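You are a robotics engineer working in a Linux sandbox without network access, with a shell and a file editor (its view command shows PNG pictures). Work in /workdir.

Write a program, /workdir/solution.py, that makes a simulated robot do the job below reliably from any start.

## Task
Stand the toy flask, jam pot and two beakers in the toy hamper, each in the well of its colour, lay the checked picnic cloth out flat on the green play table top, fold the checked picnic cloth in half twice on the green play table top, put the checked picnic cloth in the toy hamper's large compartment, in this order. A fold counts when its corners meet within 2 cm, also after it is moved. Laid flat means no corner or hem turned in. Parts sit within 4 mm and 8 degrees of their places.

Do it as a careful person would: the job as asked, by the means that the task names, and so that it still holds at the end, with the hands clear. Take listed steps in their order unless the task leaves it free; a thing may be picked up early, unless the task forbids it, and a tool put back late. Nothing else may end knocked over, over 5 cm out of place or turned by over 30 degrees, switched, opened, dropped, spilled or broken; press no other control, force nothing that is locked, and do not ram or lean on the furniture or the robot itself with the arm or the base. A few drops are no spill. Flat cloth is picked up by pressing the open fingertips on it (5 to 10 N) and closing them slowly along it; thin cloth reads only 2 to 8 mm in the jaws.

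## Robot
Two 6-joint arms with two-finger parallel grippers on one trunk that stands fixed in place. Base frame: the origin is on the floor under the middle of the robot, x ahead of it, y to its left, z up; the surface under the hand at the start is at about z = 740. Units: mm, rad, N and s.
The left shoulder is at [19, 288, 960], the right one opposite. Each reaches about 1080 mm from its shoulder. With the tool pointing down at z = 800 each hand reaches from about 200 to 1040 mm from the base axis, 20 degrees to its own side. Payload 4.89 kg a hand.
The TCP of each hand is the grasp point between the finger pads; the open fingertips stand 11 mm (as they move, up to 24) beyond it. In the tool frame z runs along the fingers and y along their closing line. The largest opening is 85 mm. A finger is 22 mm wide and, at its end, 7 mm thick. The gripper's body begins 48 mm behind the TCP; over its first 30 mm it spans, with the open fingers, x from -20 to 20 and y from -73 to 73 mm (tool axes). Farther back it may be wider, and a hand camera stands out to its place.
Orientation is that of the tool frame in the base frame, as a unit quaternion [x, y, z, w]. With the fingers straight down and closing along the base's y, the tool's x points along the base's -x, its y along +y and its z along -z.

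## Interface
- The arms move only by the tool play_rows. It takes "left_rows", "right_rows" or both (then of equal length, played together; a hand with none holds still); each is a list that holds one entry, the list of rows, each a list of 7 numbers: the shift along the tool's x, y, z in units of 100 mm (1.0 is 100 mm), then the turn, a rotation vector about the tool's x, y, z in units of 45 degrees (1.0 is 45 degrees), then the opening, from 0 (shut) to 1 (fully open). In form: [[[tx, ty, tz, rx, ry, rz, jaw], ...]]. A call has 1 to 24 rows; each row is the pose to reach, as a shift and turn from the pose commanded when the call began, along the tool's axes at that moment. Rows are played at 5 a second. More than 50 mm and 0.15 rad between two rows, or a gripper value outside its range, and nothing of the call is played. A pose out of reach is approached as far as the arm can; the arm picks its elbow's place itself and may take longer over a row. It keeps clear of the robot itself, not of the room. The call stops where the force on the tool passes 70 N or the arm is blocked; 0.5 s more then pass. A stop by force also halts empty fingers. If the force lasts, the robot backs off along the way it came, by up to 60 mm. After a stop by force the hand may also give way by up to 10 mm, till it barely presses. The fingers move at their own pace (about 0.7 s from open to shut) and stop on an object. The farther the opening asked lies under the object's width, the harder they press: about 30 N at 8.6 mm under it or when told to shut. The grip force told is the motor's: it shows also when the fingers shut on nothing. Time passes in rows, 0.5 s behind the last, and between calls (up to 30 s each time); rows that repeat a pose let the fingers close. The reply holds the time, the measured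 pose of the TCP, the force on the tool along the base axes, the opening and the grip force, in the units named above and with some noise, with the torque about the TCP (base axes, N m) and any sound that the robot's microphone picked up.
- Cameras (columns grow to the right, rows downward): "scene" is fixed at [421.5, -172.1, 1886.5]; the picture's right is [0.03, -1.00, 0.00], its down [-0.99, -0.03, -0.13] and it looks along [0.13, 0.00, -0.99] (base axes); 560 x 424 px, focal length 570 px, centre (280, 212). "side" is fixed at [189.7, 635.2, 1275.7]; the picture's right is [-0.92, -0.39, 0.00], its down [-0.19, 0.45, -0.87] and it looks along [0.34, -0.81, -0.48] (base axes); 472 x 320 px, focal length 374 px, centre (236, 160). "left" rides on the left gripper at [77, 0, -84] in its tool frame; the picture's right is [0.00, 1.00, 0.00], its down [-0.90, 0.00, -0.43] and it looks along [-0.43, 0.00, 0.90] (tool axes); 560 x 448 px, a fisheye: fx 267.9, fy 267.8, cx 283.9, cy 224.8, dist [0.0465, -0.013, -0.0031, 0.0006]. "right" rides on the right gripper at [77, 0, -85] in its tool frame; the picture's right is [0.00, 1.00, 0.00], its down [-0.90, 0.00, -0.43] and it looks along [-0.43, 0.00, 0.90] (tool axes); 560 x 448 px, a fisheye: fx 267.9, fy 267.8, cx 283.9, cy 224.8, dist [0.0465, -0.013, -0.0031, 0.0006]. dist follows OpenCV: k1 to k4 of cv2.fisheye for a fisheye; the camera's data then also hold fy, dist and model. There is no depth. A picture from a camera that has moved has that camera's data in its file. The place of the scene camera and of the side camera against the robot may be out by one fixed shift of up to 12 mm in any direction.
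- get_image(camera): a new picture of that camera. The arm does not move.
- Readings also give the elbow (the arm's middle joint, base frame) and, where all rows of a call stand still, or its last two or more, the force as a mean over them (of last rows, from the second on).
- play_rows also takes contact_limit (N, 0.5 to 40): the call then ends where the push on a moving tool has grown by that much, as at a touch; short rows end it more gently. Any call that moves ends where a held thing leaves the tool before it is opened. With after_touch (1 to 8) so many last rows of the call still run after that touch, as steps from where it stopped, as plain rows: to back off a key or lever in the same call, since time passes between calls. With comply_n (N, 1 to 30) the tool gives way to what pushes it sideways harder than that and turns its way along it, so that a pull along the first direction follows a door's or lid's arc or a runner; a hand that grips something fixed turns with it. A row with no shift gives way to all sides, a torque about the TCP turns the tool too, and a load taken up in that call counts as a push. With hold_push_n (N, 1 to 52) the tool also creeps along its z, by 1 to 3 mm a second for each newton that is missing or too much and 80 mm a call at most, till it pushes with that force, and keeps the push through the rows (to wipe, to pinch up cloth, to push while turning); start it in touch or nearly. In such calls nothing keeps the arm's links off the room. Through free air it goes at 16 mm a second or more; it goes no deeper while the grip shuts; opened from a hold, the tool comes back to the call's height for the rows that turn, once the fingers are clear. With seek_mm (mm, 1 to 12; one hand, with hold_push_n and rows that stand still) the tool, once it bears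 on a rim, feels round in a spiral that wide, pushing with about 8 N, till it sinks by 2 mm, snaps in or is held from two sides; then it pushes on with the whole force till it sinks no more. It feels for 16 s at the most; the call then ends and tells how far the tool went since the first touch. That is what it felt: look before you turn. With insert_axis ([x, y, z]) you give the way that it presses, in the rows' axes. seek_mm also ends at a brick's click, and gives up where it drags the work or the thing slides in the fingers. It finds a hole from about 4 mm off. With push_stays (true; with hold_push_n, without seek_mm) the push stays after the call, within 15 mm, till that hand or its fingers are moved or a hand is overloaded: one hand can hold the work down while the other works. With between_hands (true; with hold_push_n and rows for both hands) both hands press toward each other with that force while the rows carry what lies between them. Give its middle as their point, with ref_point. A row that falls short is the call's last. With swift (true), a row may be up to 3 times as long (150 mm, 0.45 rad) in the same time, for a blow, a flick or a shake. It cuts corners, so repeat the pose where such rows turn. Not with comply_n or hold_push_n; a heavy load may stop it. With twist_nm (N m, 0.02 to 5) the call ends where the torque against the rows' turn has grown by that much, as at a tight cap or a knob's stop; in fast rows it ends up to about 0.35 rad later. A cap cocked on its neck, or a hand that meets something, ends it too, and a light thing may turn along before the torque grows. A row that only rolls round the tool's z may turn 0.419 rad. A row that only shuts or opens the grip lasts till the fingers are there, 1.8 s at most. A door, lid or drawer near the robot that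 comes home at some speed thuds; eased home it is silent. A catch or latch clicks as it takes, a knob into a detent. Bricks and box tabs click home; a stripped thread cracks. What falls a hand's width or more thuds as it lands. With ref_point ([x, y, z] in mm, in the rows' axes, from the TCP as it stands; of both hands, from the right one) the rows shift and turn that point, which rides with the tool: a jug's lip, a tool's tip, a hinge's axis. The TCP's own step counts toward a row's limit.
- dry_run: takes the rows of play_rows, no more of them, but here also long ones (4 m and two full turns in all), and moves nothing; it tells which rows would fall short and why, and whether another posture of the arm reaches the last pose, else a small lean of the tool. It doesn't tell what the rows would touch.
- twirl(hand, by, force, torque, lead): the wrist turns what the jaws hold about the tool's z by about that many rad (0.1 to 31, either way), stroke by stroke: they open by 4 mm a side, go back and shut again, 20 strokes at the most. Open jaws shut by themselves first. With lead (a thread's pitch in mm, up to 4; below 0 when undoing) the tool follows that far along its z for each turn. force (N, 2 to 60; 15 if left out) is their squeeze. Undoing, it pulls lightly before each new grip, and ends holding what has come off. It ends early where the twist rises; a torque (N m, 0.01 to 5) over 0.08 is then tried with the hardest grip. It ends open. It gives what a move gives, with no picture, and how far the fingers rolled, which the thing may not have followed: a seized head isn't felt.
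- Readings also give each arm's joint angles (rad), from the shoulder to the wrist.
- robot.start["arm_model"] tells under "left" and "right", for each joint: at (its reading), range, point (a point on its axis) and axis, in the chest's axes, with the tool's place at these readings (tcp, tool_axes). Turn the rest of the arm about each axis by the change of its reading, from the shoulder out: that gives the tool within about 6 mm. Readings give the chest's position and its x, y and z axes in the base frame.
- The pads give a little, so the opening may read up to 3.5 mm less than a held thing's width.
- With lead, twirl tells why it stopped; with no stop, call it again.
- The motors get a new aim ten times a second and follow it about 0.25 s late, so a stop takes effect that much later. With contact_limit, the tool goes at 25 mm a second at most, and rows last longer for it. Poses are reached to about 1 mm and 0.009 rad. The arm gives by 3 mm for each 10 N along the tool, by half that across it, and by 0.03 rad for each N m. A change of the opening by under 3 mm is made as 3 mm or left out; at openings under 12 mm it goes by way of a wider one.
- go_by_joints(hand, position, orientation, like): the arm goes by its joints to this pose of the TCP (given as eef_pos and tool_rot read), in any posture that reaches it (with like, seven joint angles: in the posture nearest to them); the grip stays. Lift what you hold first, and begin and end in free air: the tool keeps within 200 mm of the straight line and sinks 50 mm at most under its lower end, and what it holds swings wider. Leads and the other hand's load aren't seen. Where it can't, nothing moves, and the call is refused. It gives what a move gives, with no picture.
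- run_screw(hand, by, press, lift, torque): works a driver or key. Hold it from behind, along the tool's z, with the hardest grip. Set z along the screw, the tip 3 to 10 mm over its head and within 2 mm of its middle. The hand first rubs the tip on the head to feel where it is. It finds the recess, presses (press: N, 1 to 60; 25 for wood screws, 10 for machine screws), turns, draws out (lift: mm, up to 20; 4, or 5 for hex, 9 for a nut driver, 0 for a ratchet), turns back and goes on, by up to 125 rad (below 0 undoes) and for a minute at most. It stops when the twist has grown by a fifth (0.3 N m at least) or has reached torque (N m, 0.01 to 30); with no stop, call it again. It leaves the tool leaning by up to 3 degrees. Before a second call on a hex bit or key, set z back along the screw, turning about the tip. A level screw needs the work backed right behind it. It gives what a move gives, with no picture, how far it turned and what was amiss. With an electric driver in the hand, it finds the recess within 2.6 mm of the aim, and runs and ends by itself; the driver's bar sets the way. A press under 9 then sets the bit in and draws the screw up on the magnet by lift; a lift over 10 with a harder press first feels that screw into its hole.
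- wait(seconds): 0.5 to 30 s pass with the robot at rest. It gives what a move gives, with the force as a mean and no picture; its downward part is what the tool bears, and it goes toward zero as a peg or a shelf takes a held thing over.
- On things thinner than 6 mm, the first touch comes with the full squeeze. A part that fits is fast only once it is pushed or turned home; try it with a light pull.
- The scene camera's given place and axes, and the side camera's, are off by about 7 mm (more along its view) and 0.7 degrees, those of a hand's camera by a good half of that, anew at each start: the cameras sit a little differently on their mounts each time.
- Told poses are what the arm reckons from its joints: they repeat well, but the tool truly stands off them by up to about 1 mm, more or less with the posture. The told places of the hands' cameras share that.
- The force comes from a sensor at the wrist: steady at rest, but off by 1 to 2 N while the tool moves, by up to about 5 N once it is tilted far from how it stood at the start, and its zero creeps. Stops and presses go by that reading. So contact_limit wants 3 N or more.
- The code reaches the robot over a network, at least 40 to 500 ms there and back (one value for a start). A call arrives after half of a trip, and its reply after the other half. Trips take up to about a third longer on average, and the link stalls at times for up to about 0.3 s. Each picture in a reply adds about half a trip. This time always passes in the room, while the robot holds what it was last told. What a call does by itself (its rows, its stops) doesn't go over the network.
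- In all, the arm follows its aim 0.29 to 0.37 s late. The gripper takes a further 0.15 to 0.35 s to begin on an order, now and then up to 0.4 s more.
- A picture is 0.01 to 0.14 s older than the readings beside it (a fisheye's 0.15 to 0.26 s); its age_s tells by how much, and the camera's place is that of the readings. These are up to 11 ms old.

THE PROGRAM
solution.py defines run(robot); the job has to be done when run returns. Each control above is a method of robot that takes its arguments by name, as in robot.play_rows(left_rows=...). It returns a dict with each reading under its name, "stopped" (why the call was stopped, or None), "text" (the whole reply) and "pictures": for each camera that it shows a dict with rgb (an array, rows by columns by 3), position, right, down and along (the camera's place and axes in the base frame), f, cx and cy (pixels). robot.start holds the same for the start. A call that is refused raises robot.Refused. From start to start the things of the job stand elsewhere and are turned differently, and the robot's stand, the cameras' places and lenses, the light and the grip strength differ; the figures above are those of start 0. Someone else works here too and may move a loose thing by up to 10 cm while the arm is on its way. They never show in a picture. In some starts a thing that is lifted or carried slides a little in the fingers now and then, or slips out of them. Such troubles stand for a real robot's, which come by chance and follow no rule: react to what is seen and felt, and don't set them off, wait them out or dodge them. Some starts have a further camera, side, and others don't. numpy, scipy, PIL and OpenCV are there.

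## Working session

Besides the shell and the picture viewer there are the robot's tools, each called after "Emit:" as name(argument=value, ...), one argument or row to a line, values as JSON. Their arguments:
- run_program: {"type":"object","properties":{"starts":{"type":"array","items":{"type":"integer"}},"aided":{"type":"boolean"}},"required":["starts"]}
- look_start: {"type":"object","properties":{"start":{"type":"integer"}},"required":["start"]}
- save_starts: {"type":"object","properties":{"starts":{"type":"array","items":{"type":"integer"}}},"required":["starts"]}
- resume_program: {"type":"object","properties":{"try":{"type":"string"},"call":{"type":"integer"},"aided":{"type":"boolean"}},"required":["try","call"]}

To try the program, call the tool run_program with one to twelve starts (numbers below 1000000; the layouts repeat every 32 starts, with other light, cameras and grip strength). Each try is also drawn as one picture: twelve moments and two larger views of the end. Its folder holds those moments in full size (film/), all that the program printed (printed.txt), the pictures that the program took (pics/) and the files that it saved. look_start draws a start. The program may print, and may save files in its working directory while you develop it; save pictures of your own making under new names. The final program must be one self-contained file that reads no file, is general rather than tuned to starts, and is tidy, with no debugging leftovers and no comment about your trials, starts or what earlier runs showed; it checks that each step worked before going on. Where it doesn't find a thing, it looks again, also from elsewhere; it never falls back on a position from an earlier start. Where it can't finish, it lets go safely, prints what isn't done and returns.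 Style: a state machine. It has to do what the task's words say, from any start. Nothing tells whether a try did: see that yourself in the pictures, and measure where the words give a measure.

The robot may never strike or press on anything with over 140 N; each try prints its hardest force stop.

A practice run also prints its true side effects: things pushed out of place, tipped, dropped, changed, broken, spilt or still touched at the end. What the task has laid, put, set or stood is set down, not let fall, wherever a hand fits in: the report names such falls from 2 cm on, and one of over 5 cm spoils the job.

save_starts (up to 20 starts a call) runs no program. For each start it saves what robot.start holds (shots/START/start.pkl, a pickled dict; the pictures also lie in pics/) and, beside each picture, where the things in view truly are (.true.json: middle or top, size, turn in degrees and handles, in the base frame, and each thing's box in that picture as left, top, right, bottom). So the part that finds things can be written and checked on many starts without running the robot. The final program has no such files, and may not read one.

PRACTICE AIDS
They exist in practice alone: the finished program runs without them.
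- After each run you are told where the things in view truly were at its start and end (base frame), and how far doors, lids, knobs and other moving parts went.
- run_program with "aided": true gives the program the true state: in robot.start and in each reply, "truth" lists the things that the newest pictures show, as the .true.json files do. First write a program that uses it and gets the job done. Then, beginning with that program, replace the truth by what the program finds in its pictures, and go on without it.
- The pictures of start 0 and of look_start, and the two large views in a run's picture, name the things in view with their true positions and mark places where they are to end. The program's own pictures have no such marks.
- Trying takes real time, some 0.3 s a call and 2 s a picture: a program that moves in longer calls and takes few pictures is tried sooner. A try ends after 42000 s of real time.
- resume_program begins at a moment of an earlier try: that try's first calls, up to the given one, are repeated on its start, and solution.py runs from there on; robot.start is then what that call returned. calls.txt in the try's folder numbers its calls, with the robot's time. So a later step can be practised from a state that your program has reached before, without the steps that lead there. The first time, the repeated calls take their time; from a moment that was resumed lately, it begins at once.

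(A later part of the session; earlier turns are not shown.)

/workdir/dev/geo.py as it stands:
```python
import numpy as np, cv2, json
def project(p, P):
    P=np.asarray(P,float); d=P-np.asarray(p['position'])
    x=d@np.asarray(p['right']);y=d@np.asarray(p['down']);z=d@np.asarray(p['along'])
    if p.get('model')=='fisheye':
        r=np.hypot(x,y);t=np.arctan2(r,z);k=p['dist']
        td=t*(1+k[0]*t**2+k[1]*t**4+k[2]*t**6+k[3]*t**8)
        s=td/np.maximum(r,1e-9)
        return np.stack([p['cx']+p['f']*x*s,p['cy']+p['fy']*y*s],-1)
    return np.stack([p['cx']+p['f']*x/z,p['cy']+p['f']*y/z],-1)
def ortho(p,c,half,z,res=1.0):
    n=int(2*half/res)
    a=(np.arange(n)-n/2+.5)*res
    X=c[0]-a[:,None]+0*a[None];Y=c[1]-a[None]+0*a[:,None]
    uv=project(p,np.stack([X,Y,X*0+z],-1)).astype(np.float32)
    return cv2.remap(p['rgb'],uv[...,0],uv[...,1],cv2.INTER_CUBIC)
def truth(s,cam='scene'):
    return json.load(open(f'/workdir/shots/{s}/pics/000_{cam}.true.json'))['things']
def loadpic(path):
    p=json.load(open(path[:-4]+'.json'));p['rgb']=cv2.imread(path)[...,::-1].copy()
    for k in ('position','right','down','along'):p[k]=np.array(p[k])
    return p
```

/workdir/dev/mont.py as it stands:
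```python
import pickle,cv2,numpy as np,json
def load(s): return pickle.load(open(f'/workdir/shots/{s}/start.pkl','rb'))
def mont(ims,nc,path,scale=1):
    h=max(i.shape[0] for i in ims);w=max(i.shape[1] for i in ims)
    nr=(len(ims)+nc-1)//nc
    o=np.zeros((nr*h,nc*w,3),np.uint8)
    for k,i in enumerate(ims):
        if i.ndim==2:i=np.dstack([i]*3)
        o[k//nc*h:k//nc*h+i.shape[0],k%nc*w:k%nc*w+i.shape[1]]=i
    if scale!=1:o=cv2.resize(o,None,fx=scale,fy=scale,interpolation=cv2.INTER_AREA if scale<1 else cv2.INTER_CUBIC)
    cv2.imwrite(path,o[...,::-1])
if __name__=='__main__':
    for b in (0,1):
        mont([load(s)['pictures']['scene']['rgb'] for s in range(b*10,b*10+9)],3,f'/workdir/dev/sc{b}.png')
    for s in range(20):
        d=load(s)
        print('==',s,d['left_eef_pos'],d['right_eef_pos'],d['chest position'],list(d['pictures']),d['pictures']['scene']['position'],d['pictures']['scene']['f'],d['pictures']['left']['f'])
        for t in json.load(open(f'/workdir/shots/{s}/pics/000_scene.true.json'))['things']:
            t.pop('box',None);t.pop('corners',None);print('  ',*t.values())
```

Emit:
run_program(
  starts=[0,10,13,18],
  aided=true,
)

```text
start 0: the program crashed; ended at 31 s after 15 calls; force stops 0; side effects: picnic cloth is still touched; picture: runs/003_start0/film.png
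truly, at the start (base frame, mm): toy flask middle [512.0, -102.0, 781.0], turned -81.0 degrees; toy beaker middle [659.0, -127.0, 765.0], turned -69.0 degrees; toy beaker middle [632.0, -62.0, 765.0], turned 62.0 degrees; toy jam pot middle [704.0, -64.0, 764.0], turned 19.0 degrees; checked picnic cloth middle [604.0, -351.0, 759.0], its own corners [[525.0, -363.0, 743.0], [530.0, -272.0, 741.0], [571.0, -286.0, 742.0], [663.0, -477.0, 743.0]], 23% lying open; green play table top top [675.0, -185.0, 740.0], turned 90.0 degrees; toy hamper's large compartment top [631.0, 83.0, 744.0], turned 90.0 degrees; toy hamper middle [600.0, 83.0, 755.0], turned -90.0 degrees
truly, at the end (base frame, mm): toy flask middle [512.0, -102.0, 781.0], turned -81.0 degrees; toy beaker middle [659.0, -127.0, 765.0], turned -69.0 degrees; toy beaker middle [632.0, -62.0, 765.0], turned 62.0 degrees; toy jam pot middle [704.0, -64.0, 764.0], turned 19.0 degrees; checked picnic cloth middle [687.0, -362.0, 834.0], its own corners [[691.0, -364.0, 766.0], [682.0, -370.0, 1002.0], [587.0, -409.0, 770.0], [794.0, -364.0, 746.0]], 21% lying open; green play table top top [675.0, -185.0, 740.0], turned 90.0 degrees; toy hamper's large compartment top [631.0, 83.0, 744.0], turned 90.0 degrees; toy hamper middle [600.0, 83.0, 755.0], turned -90.0 degrees
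call 1 right  [[525.0, -363.0, 743.0], [530.0, -272.0, 741.0], [571.0, -286.0, 742.0], [663.0, -477.0, 743.0]] {'top_z': 799.0, 'lies_open': 0.23}
wait3 9.554611682891846
variant 0 -0.8180662757993641
  stopped: stopped in row 5 (right hand): the force on the tool changed by as much as was asked; the commanded pose now lies on the row's line, as far along as the tool got
call 5 pinched right t 16.1 [ 540.9 -282.8  764.9] [ 0.5 -0.1  8.3] w 1.9 30.0
114.24821853637695
call 8 side  [[781.0, -432.0, 892.0], [783.0, -449.0, 1132.0], [815.0, -399.0, 885.0], [820.0, -481.0, 768.0]] {'top_z': 1149.0, 'lies_open': 0.14}
call 10 scene  [[608.0, -357.0, 741.0], [463.0, -200.0, 754.0], [639.0, -234.0, 741.0], [792.0, -363.0, 746.0]] {'top_z': 781.0, 'lies_open': 0.55}
call 11 right  [[608.0, -357.0, 741.0], [463.0, -199.0, 754.0], [639.0, -234.0, 741.0], [792.0, -363.0, 746.0]] {'top_z': 781.0, 'lies_open': 0.55}
call 12 side  [[608.0, -357.0, 741.0], [463.0, -199.0, 754.0], [639.0, -234.0, 741.0], [792.0, -363.0, 746.0]] {'top_z': 781.0, 'lies_open': 0.55}
246.66259837150574
Traceback (most recent call last):
  File "solution.py", line 69, in run
    g.go(h,S,R,hold=3,turn=.145);g.look('side')
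    ~~~~^^^^^^^^^^^^^^^^^^^^^^^^
  File "solution.py", line 42, in go
    def go(s,h,p=None,R=None,j=None,**kw): return s.move({h:(p,R,j)},**kw)
                                                  ~~~~~~^^^^^^^^^^^^^^^^^^
  File "solution.py", line 41, in move
    return s.play(tr,**kw)
           ~~~~~~^^^^^^^^^
  File "solution.py", line 30, in play
    rep=s.take(s.r.play_rows(**args,**kw))
               ~~~~~~~~~~~~~^^^^^^^^^^^^^
Refused: row 1 steps farther than a row can; nothing moved

start 10: the program crashed; ended at 35 s after 15 calls; force stops 0; side effects: none; picture: runs/003_start10/film.png
truly, at the start (base frame, mm): toy flask middle [479.0, -129.0, 781.0], turned -72.0 degrees; toy beaker middle [543.0, -78.0, 765.0], turned -31.0 degrees; toy beaker middle [727.0, -165.0, 765.0], turned -70.0 degrees; toy jam pot middle [664.0, -66.0, 764.0], turned 123.0 degrees; checked picnic cloth middle [554.0, -325.0, 758.0], its own corners [[493.0, -358.0, 741.0], [471.0, -271.0, 741.0], [522.0, -300.0, 750.0], [606.0, -428.0, 741.0]], 22% lying open; green play table top top [675.0, -185.0, 740.0], turned 90.0 degrees; toy hamper's large compartment top [631.0, 83.0, 744.0], turned 90.0 degrees; toy hamper middle [600.0, 83.0, 755.0], turned -90.0 degrees
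truly, at the end (base frame, mm): toy flask middle [479.0, -129.0, 781.0], turned -72.0 degrees; toy beaker middle [543.0, -78.0, 765.0], turned -31.0 degrees; toy beaker middle [727.0, -165.0, 765.0], turned -70.0 degrees; toy jam pot middle [664.0, -66.0, 764.0], turned 123.0 degrees; checked picnic cloth middle [549.0, -321.0, 756.0], its own corners [[493.0, -357.0, 741.0], [466.0, -272.0, 741.0], [510.0, -294.0, 746.0], [608.0, -423.0, 741.0]], 23% lying open; green play table top top [675.0, -185.0, 740.0], turned 90.0 degrees; toy hamper's large compartment top [631.0, 83.0, 744.0], turned 90.0 degrees; toy hamper middle [600.0, 83.0, 755.0], turned -90.0 degrees
call 1 right  [[493.0, -358.0, 741.0], [471.0, -271.0, 741.0], [522.0, -300.0, 750.0], [606.0, -428.0, 741.0]] {'top_z': 795.0, 'lies_open': 0.22}
wait3 9.351683616638184
variant 0 -0.5767985905912906
  stopped: stopped in row 5 (right hand): the force on the tool changed by as much as was asked; the commanded pose now lies on the row's line, as far along as the tool got
call 5 pinched right t 18.0 [ 483.6 -278.2  765.9] [1.8 0.  5.6] w 6.1 5.9
118.95064306259155
  stopped: stopped in row 4 (right hand): the held thing left the tool; the commanded pose is now the measured one
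call 8 side  [[493.0, -357.0, 741.0], [466.0, -272.0, 741.0], [510.0, -294.0, 746.0], [608.0, -423.0, 741.0]] {'top_z': 791.0, 'lies_open': 0.23}
call 10 scene  [[493.0, -357.0, 741.0], [466.0, -272.0, 741.0], [510.0, -294.0, 746.0], [608.0, -423.0, 741.0]] {'top_z': 791.0, 'lies_open': 0.23}
call 11 right  [[493.0, -357.0, 741.0], [466.0, -272.0, 741.0], [510.0, -294.0, 746.0], [608.0, -423.0, 741.0]] {'top_z': 791.0, 'lies_open': 0.23}
call 12 side  [[493.0, -357.0, 741.0], [466.0, -272.0, 741.0], [510.0, -294.0, 746.0], [608.0, -423.0, 741.0]] {'top_z': 791.0, 'lies_open': 0.23}
176.90078997612
Traceback (most recent call last):
  File "solution.py", line 69, in run
    g.go(h,S,R,hold=3,turn=.145);g.look('side')
    ~~~~^^^^^^^^^^^^^^^^^^^^^^^^
  File "solution.py", line 42, in go
    def go(s,h,p=None,R=None,j=None,**kw): return s.move({h:(p,R,j)},**kw)
                                                  ~~~~~~^^^^^^^^^^^^^^^^^^
  File "solution.py", line 41, in move
    return s.play(tr,**kw)
           ~~~~~~^^^^^^^^^
  File "solution.py", line 30, in play
    rep=s.take(s.r.play_rows(**args,**kw))
               ~~~~~~~~~~~~~^^^^^^^^^^^^^
Refused: row 1 steps farther than a row can; nothing moved

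start 13: the program ran to its end; ended at 35 s after 23 calls; force stops 0; side effects: none; picture: runs/003_start13/film.png
truly, at the start (base frame, mm): toy flask middle [576.0, -135.0, 781.0], turned 146.0 degrees; toy beaker middle [612.0, -68.0, 765.0], turned -116.0 degrees; toy beaker middle [809.0, -51.0, 765.0], turned -81.0 degrees; toy jam pot middle [680.0, -76.0, 764.0], turned 76.0 degrees; checked picnic cloth middle [658.0, -323.0, 761.0], its own corners [[590.0, -344.0, 741.0], [587.0, -255.0, 741.0], [625.0, -281.0, 742.0], [689.0, -424.0, 741.0]], 21% lying open; green play table top top [675.0, -185.0, 740.0], turned 90.0 degrees; toy hamper's large compartment top [631.0, 83.0, 744.0], turned 90.0 degrees; toy hamper middle [600.0, 83.0, 755.0], turned -90.0 degrees
truly, at the end (base frame, mm): toy flask middle [576.0, -135.0, 781.0], turned 146.0 degrees; toy beaker middle [612.0, -68.0, 765.0], turned -116.0 degrees; toy beaker middle [809.0, -51.0, 765.0], turned -81.0 degrees; toy jam pot middle [680.0, -76.0, 764.0], turned 76.0 degrees; checked picnic cloth middle [656.0, -323.0, 760.0], its own corners [[590.0, -343.0, 741.0], [593.0, -243.0, 741.0], [621.0, -272.0, 742.0], [690.0, -424.0, 741.0]], 21% lying open; green play table top top [675.0, -185.0, 740.0], turned 90.0 degrees; toy hamper's large compartment top [631.0, 83.0, 744.0], turned 90.0 degrees; toy hamper middle [600.0, 83.0, 755.0], turned -90.0 degrees
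call 1 right  [[590.0, -344.0, 741.0], [587.0, -255.0, 741.0], [625.0, -281.0, 742.0], [689.0, -424.0, 741.0]] {'top_z': 808.0, 'lies_open': 0.21}
wait3 9.607065200805664
variant 1 -0.7638187798309182
  stopped: stopped in row 5 (right hand): the force on the tool changed by as much as was asked; the commanded pose now lies on the row's line, as far along as the tool got
call 5 pinched right t 11.6 [ 603.8 -270.2  765.5] [-1.  -0.4  7.3] w 0.0 15.9
63.977211713790894
call 8 side  [[590.0, -343.0, 741.0], [593.0, -243.0, 741.0], [621.0, -272.0, 742.0], [690.0, -424.0, 741.0]] {'top_z': 807.0, 'lies_open': 0.21}
call 10 scene  [[590.0, -343.0, 741.0], [593.0, -243.0, 741.0], [621.0, -272.0, 742.0], [690.0, -424.0, 741.0]] {'top_z': 807.0, 'lies_open': 0.21}
call 11 right  [[590.0, -343.0, 741.0], [593.0, -243.0, 741.0], [621.0, -272.0, 742.0], [690.0, -424.0, 741.0]] {'top_z': 807.0, 'lies_open': 0.21}
call 12 side  [[590.0, -343.0, 741.0], [593.0, -243.0, 741.0], [621.0, -272.0, 742.0], [690.0, -424.0, 741.0]] {'top_z': 807.0, 'lies_open': 0.21}
104.74132061004639
call 14 side  [[590.0, -343.0, 741.0], [593.0, -243.0, 741.0], [621.0, -272.0, 742.0], [690.0, -424.0, 741.0]] {'top_z': 807.0, 'lies_open': 0.21}
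call 16 scene  [[590.0, -343.0, 741.0], [593.0, -243.0, 741.0], [621.0, -272.0, 742.0], [690.0, -424.0, 741.0]] {'top_z': 807.0, 'lies_open': 0.21}
call 17 right  [[590.0, -343.0, 741.0], [593.0, -243.0, 741.0], [621.0, -272.0, 742.0], [690.0, -424.0, 741.0]] {'top_z': 807.0, 'lies_open': 0.21}
call 18 side  [[590.0, -343.0, 741.0], [593.0, -243.0, 741.0], [621.0, -272.0, 742.0], [690.0, -424.0, 741.0]] {'top_z': 807.0, 'lies_open': 0.21}
137.50480699539185
call 22 right  [[590.0, -343.0, 741.0], [593.0, -243.0, 741.0], [621.0, -272.0, 742.0], [690.0, -424.0, 741.0]] {'top_z': 807.0, 'lies_open': 0.21}

start 18: the program ran to its end; ended at 38 s after 23 calls; force stops 0; side effects: none; picture: runs/003_start18/film.png
truly, at the start (base frame, mm): toy flask middle [619.0, -87.0, 781.0], turned -47.0 degrees; toy beaker middle [499.0, -112.0, 765.0], turned 159.0 degrees; toy beaker middle [717.0, -128.0, 765.0], turned 77.0 degrees; toy jam pot middle [683.0, -67.0, 764.0], turned -64.0 degrees; checked picnic cloth middle [559.0, -325.0, 759.0], its own corners [[483.0, -365.0, 742.0], [459.0, -271.0, 741.0], [493.0, -283.0, 742.0], [683.0, -393.0, 745.0]], 24% lying open; green play table top top [675.0, -185.0, 740.0], turned 90.0 degrees; toy hamper's large compartment top [631.0, 83.0, 744.0], turned 90.0 degrees; toy hamper middle [600.0, 83.0, 755.0], turned -90.0 degrees
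truly, at the end (base frame, mm): toy flask middle [619.0, -87.0, 781.0], turned -47.0 degrees; toy beaker middle [499.0, -112.0, 765.0], turned 159.0 degrees; toy beaker middle [717.0, -128.0, 765.0], turned 77.0 degrees; toy jam pot middle [683.0, -67.0, 764.0], turned -64.0 degrees; checked picnic cloth middle [612.0, -278.0, 750.0], its own corners [[648.0, -370.0, 741.0], [469.0, -178.0, 740.0], [629.0, -351.0, 741.0], [749.0, -325.0, 743.0]], 39% lying open; green play table top top [675.0, -185.0, 740.0], turned 90.0 degrees; toy hamper's large compartment top [631.0, 83.0, 744.0], turned 90.0 degrees; toy hamper middle [600.0, 83.0, 755.0], turned -90.0 degrees
call 1 right  [[483.0, -365.0, 742.0], [459.0, -271.0, 741.0], [493.0, -283.0, 742.0], [683.0, -393.0, 745.0]] {'top_z': 798.0, 'lies_open': 0.24}
wait3 8.471408605575562
variant 1 -0.49513326346840414
  stopped: stopped in row 5 (right hand): the force on the tool changed by as much as was asked; the commanded pose now lies on the row's line, as far along as the tool got
call 5 pinched right t 12.1 [ 478.  -281.6  765.5] [1.2 0.5 1.2] w 1.8 42.2
64.019526720047
call 8 side  [[819.0, -438.0, 878.0], [803.0, -445.0, 1124.0], [755.0, -409.0, 920.0], [839.0, -482.0, 781.0]] {'top_z': 1152.0, 'lies_open': 0.15}
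call 10 scene  [[654.0, -345.0, 741.0], [487.0, -195.0, 747.0], [576.0, -320.0, 742.0], [778.0, -395.0, 746.0]] {'top_z': 774.0, 'lies_open': 0.5}
call 11 right  [[654.0, -345.0, 741.0], [487.0, -195.0, 747.0], [576.0, -320.0, 742.0], [778.0, -395.0, 746.0]] {'top_z': 774.0, 'lies_open': 0.5}
call 12 side  [[654.0, -345.0, 741.0], [487.0, -195.0, 747.0], [576.0, -320.0, 742.0], [778.0, -395.0, 746.0]] {'top_z': 775.0, 'lies_open': 0.5}
183.70350623130798
call 14 side  [[792.0, -451.0, 874.0], [785.0, -439.0, 1123.0], [818.0, -488.0, 916.0], [824.0, -386.0, 780.0]] {'top_z': 1150.0, 'lies_open': 0.16}
call 16 scene  [[648.0, -370.0, 741.0], [466.0, -183.0, 746.0], [629.0, -351.0, 741.0], [749.0, -325.0, 743.0]] {'top_z': 776.0, 'lies_open': 0.39}
call 17 right  [[648.0, -370.0, 741.0], [466.0, -183.0, 746.0], [629.0, -351.0, 741.0], [749.0, -325.0, 743.0]] {'top_z': 776.0, 'lies_open': 0.39}
call 18 side  [[648.0, -370.0, 741.0], [466.0, -183.0, 746.0], [629.0, -351.0, 741.0], [749.0, -325.0, 743.0]] {'top_z': 776.0, 'lies_open': 0.39}
319.5873725414276
call 22 right  [[648.0, -370.0, 741.0], [469.0, -178.0, 740.0], [629.0, -351.0, 741.0], [749.0, -325.0, 743.0]] {'top_z': 774.0, 'lies_open': 0.39}
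```

```bash
cd /workdir/dev; for s in 0 10 13 18; do echo $(head -8 ../runs/003_start$s/calls.txt | cut -d' ' -f2,4); done; ls ../runs/003_start0/pics/*.png ../runs/003_start18/pics/*.png | xargs -n1 basename | tr '\n' ' '; cat > mp.py <<'E'
import sys,glob,cv2
from mont import mont
nc=int(sys.argv[1]); sc=float(sys.argv[2])
fs=[]
for a in sys.argv[3:]:
    r,s,ks=a.split(':')
    al=sorted(f for f in glob.glob(f'/workdir/runs/{int(r):03d}_start{s}/pics/*.png') if '/000_' not in f)
    for k in ks.split(','):
        if k=='all': fs+=al
        elif k[0]=='n': fs+=[f for f in al if f.split('/')[-1].startswith('%03d'%int(k[1:]))]
        elif k[0]=='f': fs+=sorted(glob.glob(f'/workdir/runs/{int(r):03d}_start{s}/{k[1:]}*.png'))
        elif '..' in k: a,b=k.split('..');fs+=al[int(a):int(b) if b else None]
        else: fs.append(al[int(k)])
ims=[]
for f in fs:
    im=cv2.imread(f)[...,::-1].copy();cv2.putText(im,f.split('/')[3][9:]+':'+f.split('/')[-1][:-4],(5,22),0,.7,(255,255,0),2);ims.append(im)
mont(ims,nc,'/workdir/dev/m.png',sc)
E
python3 mp.py 3 .8 3:0:2,3,4 3:18:2,3,4,7,8,9
```

```text
0.1 get_image 3.8 wait 6.0 play_rows 7.2 play_rows 8.9 play_rows 16.1 play_rows 18.3 play_rows 21.3 play_rows
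0.2 get_image 4.2 wait 7.0 play_rows 8.5 play_rows 10.3 play_rows 18.0 play_rows 19.7 play_rows 23.5 play_rows
0.1 get_image 3.7 wait 5.9 play_rows 7.0 play_rows 8.5 play_rows 11.6 play_rows 13.7 play_rows 16.3 play_rows
0.1 get_image 3.8 wait 6.0 play_rows 7.2 play_rows 8.9 play_rows 12.1 play_rows 14.3 play_rows 17.5 play_rows
000_left.png 000_right.png 000_scene.png 000_side.png 001_right.png 012_side.png 014_scene.png 015_right.png 016_side.png 000_left.png 000_right.png 000_scene.png 000_side.png 001_right.png 012_side.png 014_scene.png 015_right.png 016_side.png 018_side.png 021_scene.png 022_right.png 023_side.png 028_right.png 
```

View /workdir/dev/m.png

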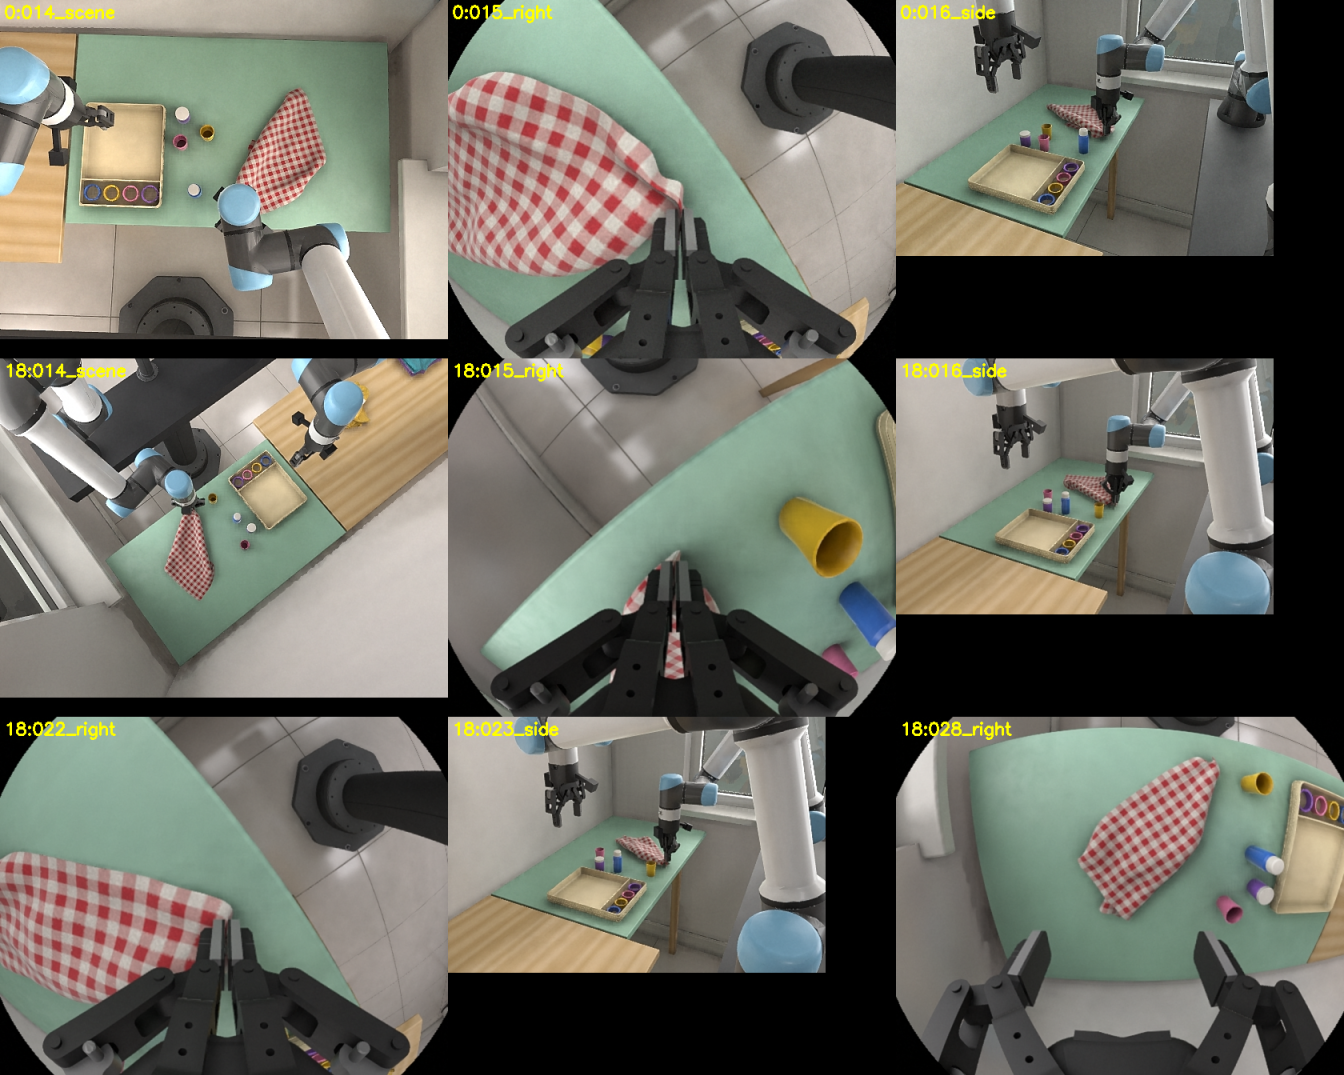

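```bash
cd /workdir/dev; cat >> geo.py <<'E'
def rays(p,uv):
    uv=np.asarray(uv,float)
    x=(uv[...,0]-p['cx'])/p['f'];y=(uv[...,1]-p['cy'])/p.get('fy',p['f']);z=np.ones_like(x)
    if p.get('model')=='fisheye':
        td=np.hypot(x,y);t=td.copy();k=p['dist']
        for _ in range(10): t=td/(1+k[0]*t**2+k[1]*t**4+k[2]*t**6+k[3]*t**8)
        s=np.sin(t)/np.maximum(td,1e-9);x,y,z=x*s,y*s,np.cos(t)
    d=x[...,None]*p['right']+y[...,None]*p['down']+z[...,None]*p['along']
    return d/np.linalg.norm(d,axis=-1,keepdims=True)
def hit(p,uv,z,ax=2):
    d=rays(p,uv);return p['position']+d*((z-p['position'][ax])/d[...,ax])[...,None]
E
python3 -c "
from geo import *;from mont import *
p=loadpic('../runs/002_start0/pics/022_left.png');q=loadpic('../runs/002_start0/pics/019_side.png')
ims=[]
for c in (p,q,load(4)['pictures']['scene'],load(6)['pictures']['scene']):
    ims.append(cv2.resize(c['rgb'],None,fx=1.6,fy=1.6,interpolation=cv2.INTER_CUBIC))
mont(ims,2,'m.png')
ims=[]
for s in (0,3,6,8,9,15):
    t=[t for t in truth(s) if t['name']=='toy hamper'][0]
    ims.append(ortho(load(s)['pictures']['left'],np.array(t['centre'])-[60,0,0],125,755,.5))
mont(ims,3,'m2.png')
"
```

```text
(no output)
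```

View /workdir/dev/m.png

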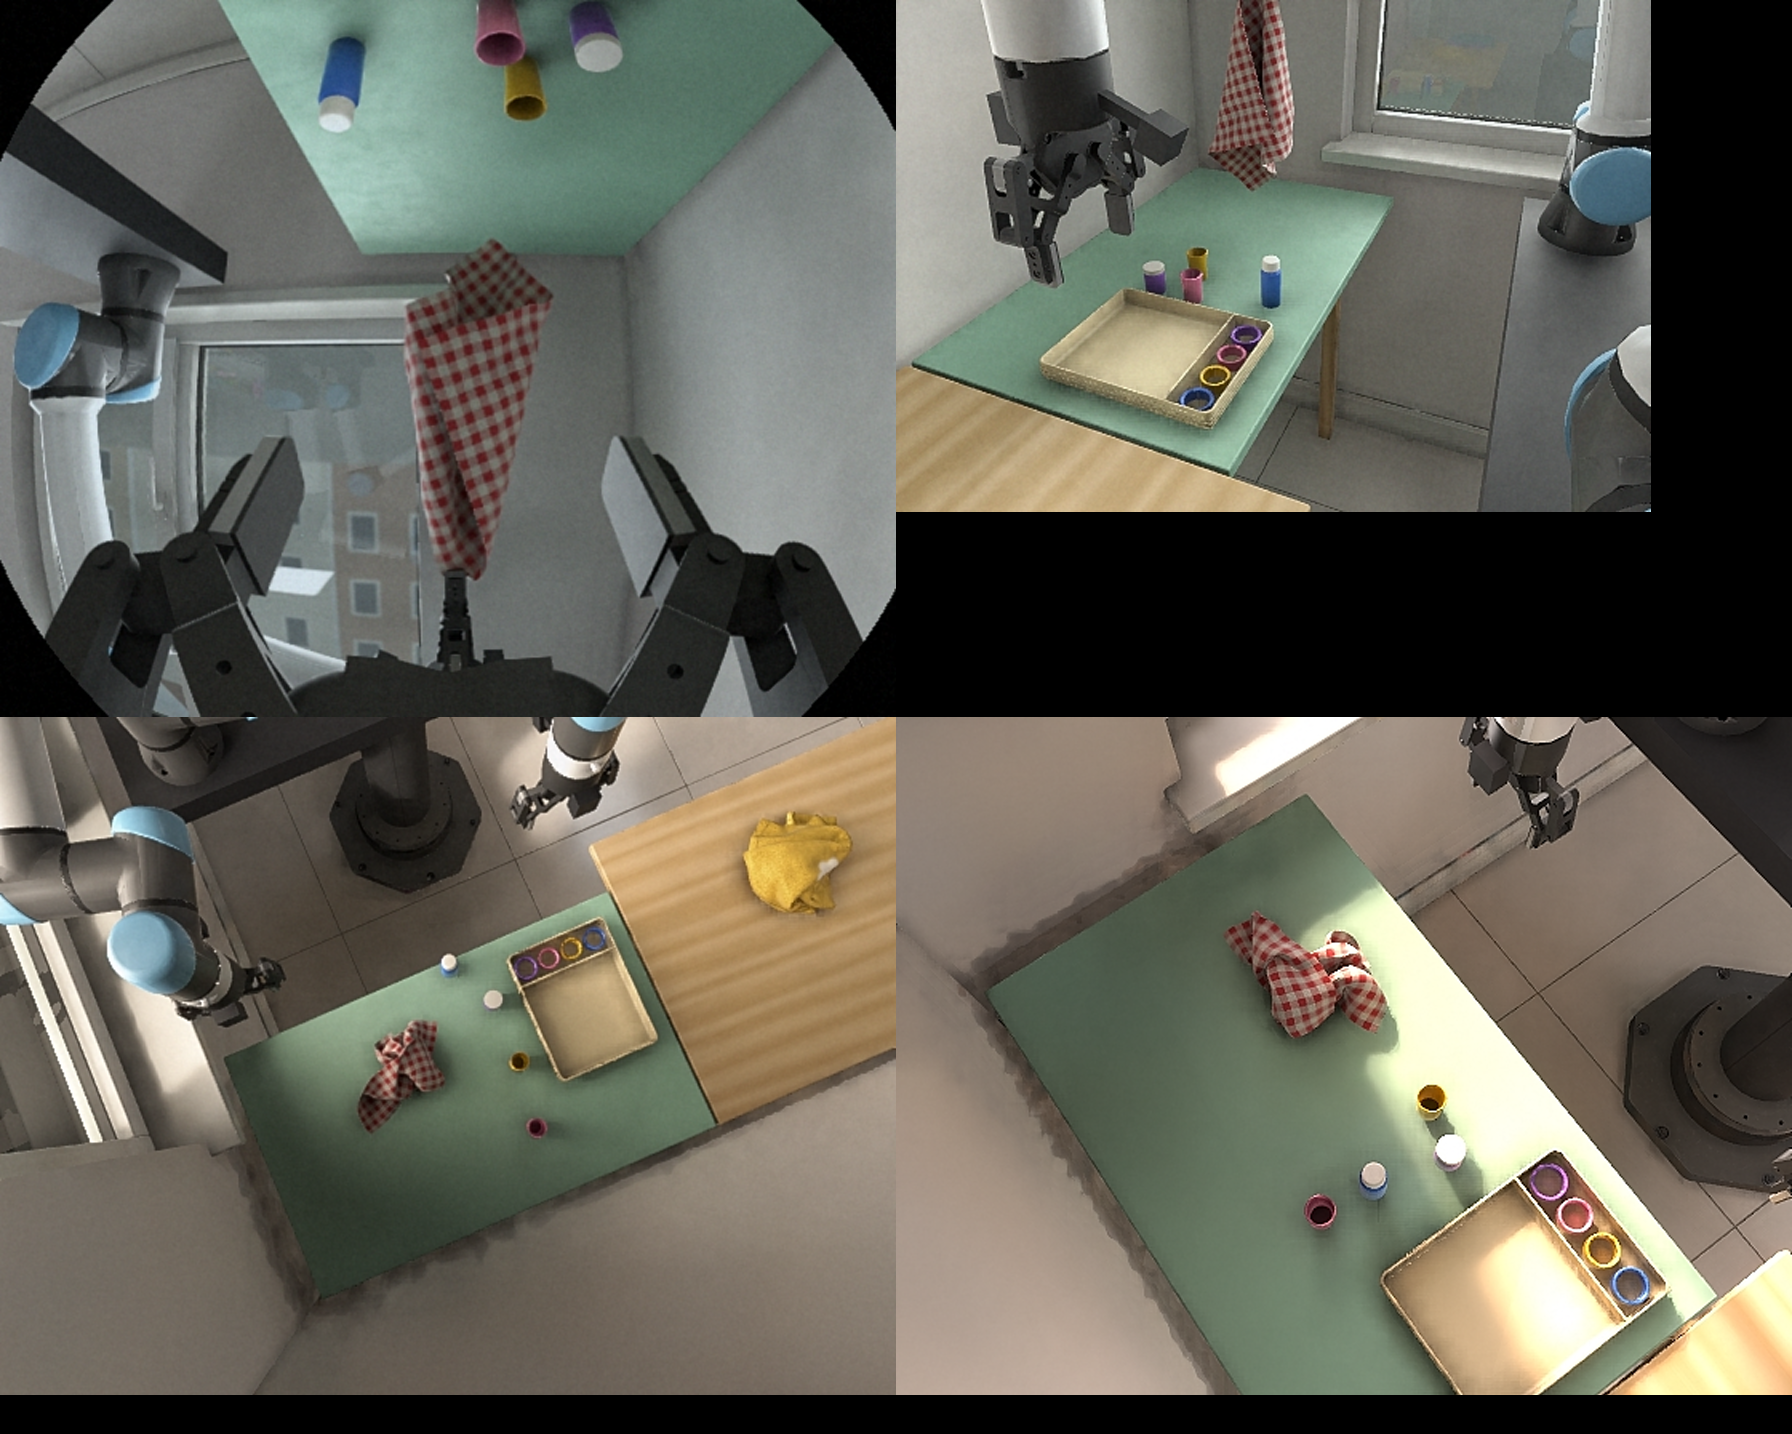

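View /workdir/dev/m2.png

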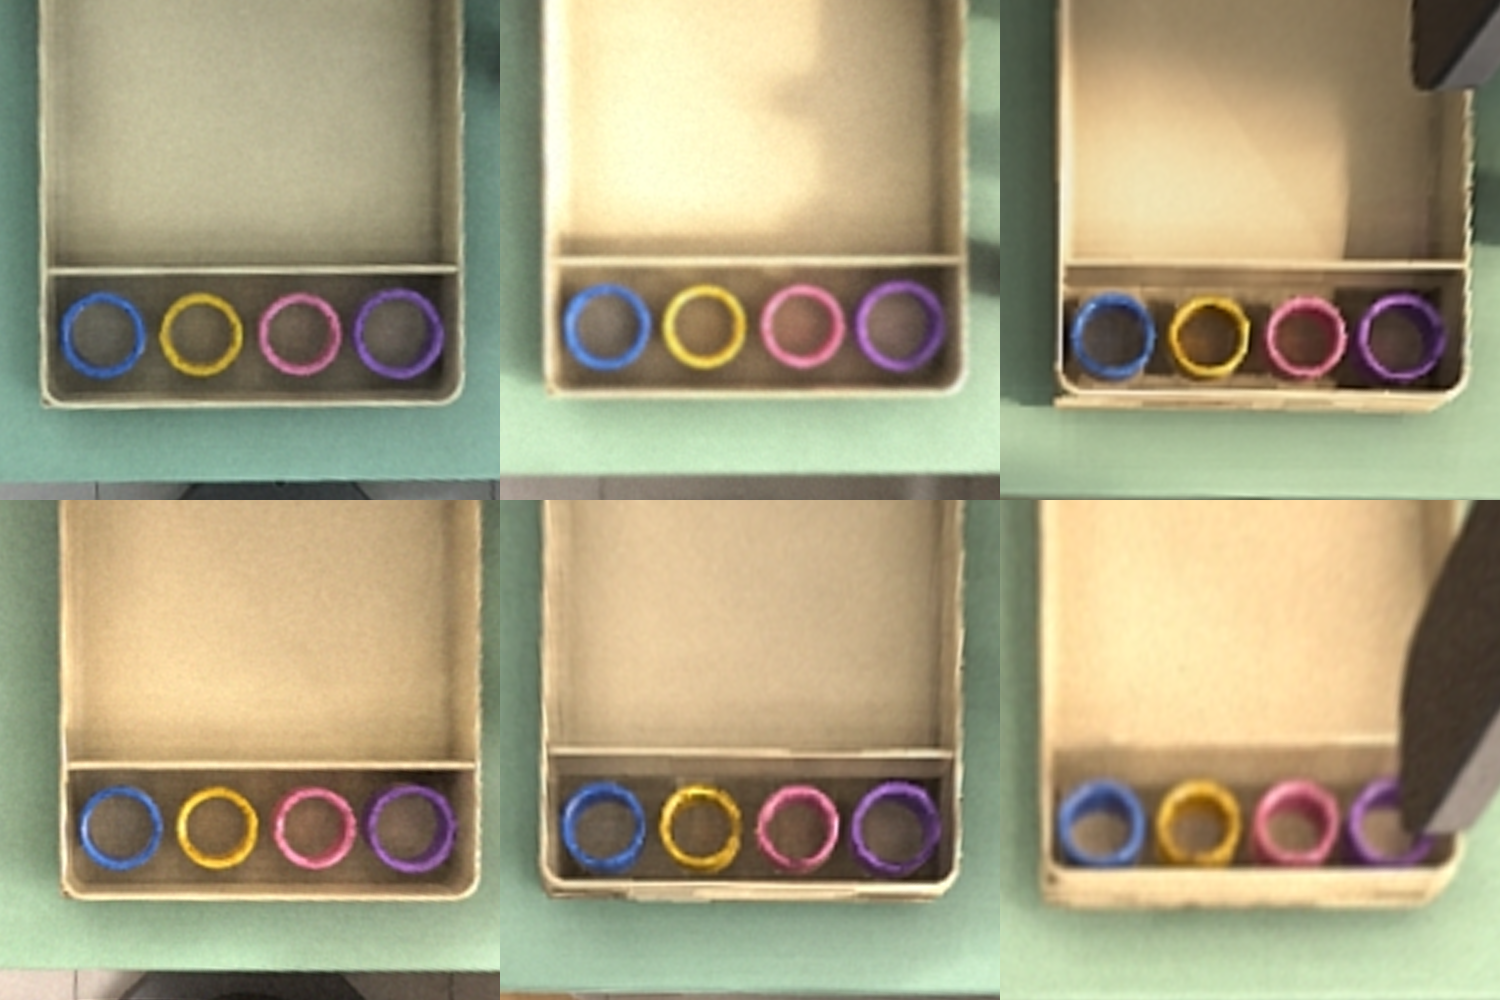

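```bash
cd /workdir/dev; python3 -c "
from geo import *;from mont import *
np.set_printoptions(precision=0,suppress=True)
p=loadpic('../runs/002_start0/pics/022_left.png');q=loadpic('../runs/002_start0/pics/019_side.png')
a=load(4)['pictures']['scene'];b=load(6)['pictures']['scene']
a['position']=a['position']-[200,0,0];b['position']=b['position']-[150,-50,0]
def tri(obs):
    A=0;B=0
    for c,uv in obs:
        d=rays(c,np.array(uv)/1.6);M=np.eye(3)-np.outer(d,d);A=A+M;B=B+M@c['position']
    return np.linalg.solve(A,B)
print('table corner',tri([(p,(621,254)),(q,(1199-896,168)),(a,(321,1297-717)),(b,(988-896,992-717))]))
print('sill corner',tri([(q,(1323-896,149)),(a,(240,1145-717)),(b,(1187-896,826-717))]))
print('sill wall',tri([(q,(1335-896,140)),(a,(215,1155-717)),(b,(1166-896,789-717))]))
print('floor',hit(q,np.array([1400-896,432])/1.6,0),hit(q,np.array([1480-896,456])/1.6,0),hit(b,np.array([1500-896,855-717])/1.6,0))
for y in (-620,-640,-660): print('wall corner',hit(p,np.array([630,400])/1.6,y,1),hit(q,np.array([1193-896,60])/1.6,y,1),hit(a,np.array([262,1380-717])/1.6,y,1),hit(b,np.array([910-896,935-717])/1.6,y,1))
d=load(0)['arm_model']['right'];P=np.array(d['point']);n=np.array(d['axis'][1]);print((P-P[0])@n,[np.linalg.norm((P[i+1]-P[i])-n*((P[i+1]-P[i])@n)) for i in range(6)])
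for s in range(20): d=load(s);print(d['arm_model']['right']['point'][0],d['arm_model']['left']['point'][0],end='')
"
```

```text
table corner [ 916. -578.  742.]
sill corner [ 598. -581.  834.]
sill wall [ 592. -631.  840.]
floor [ 342. -667.    0.] [ 121. -664.    0.] [ -87. -620.   -0.]
wall corner [ 938. -620. 1013.] [ 921. -620. 1000.] [ 939. -620.  995.] [ 948. -620.  863.]
wall corner [ 947. -640. 1013.] [ 932. -640.  996.] [ 952. -640.  950.] [ 953. -640.  833.]
wall corner [ 956. -660. 1012.] [ 944. -660.  991.] [ 965. -660.  904.] [ 957. -660.  804.]
[  0. 138. 138.   7.   7. 134. 134.] [np.float64(0.005601619326597081), np.float64(0.0), np.float64(424.991945091637), np.float64(391.9837366356516), np.float64(0.07564482241987017), np.float64(141.34313798618504)]
[60.0, -420.0, 0.0] [60.0, 420.0, 0.0][60.0, -420.0, 0.0] [60.0, 420.0, 0.0][60.0, -420.0, 0.0] [60.0, 420.0, 0.0][60.0, -420.0, 0.0] [60.0, 420.0, 0.0][60.0, -420.0, 0.0] [60.0, 420.0, 0.0][60.0, -420.0, 0.0] [60.0, 420.0, 0.0][60.0, -420.0, 0.0] [60.0, 420.0, 0.0][60.0, -420.0, 0.0] [60.0, 420.0, 0.0][60.0, -420.0, 0.0] [60.0, 420.0, 0.0][60.0, -420.0, 0.0] [60.0, 420.0, 0.0][60.0, -420.0, 0.0] [60.0, 420.0, 0.0][60.0, -420.0, 0.0] [60.0, 420.0, 0.0][60.0, -420.0, 0.0] [60.0, 420.0, 0.0][60.0, -420.0, 0.0] [60.0, 420.0, 0.0][60.0, -420.0, 0.0] [60.0, 420.0, 0.0][60.0, -420.0, 0.0] [60.0, 420.0, 0.0][60.0, -420.0, 0.0] [60.0, 420.0, 0.0][60.0, -420.0, 0.0] [60.0, 420.0, 0.0][60.0, -420.0, 0.0] [60.0, 420.0, 0.0][60.0, -420.0, 0.0] [60.0, 420.0, 0.0]
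```

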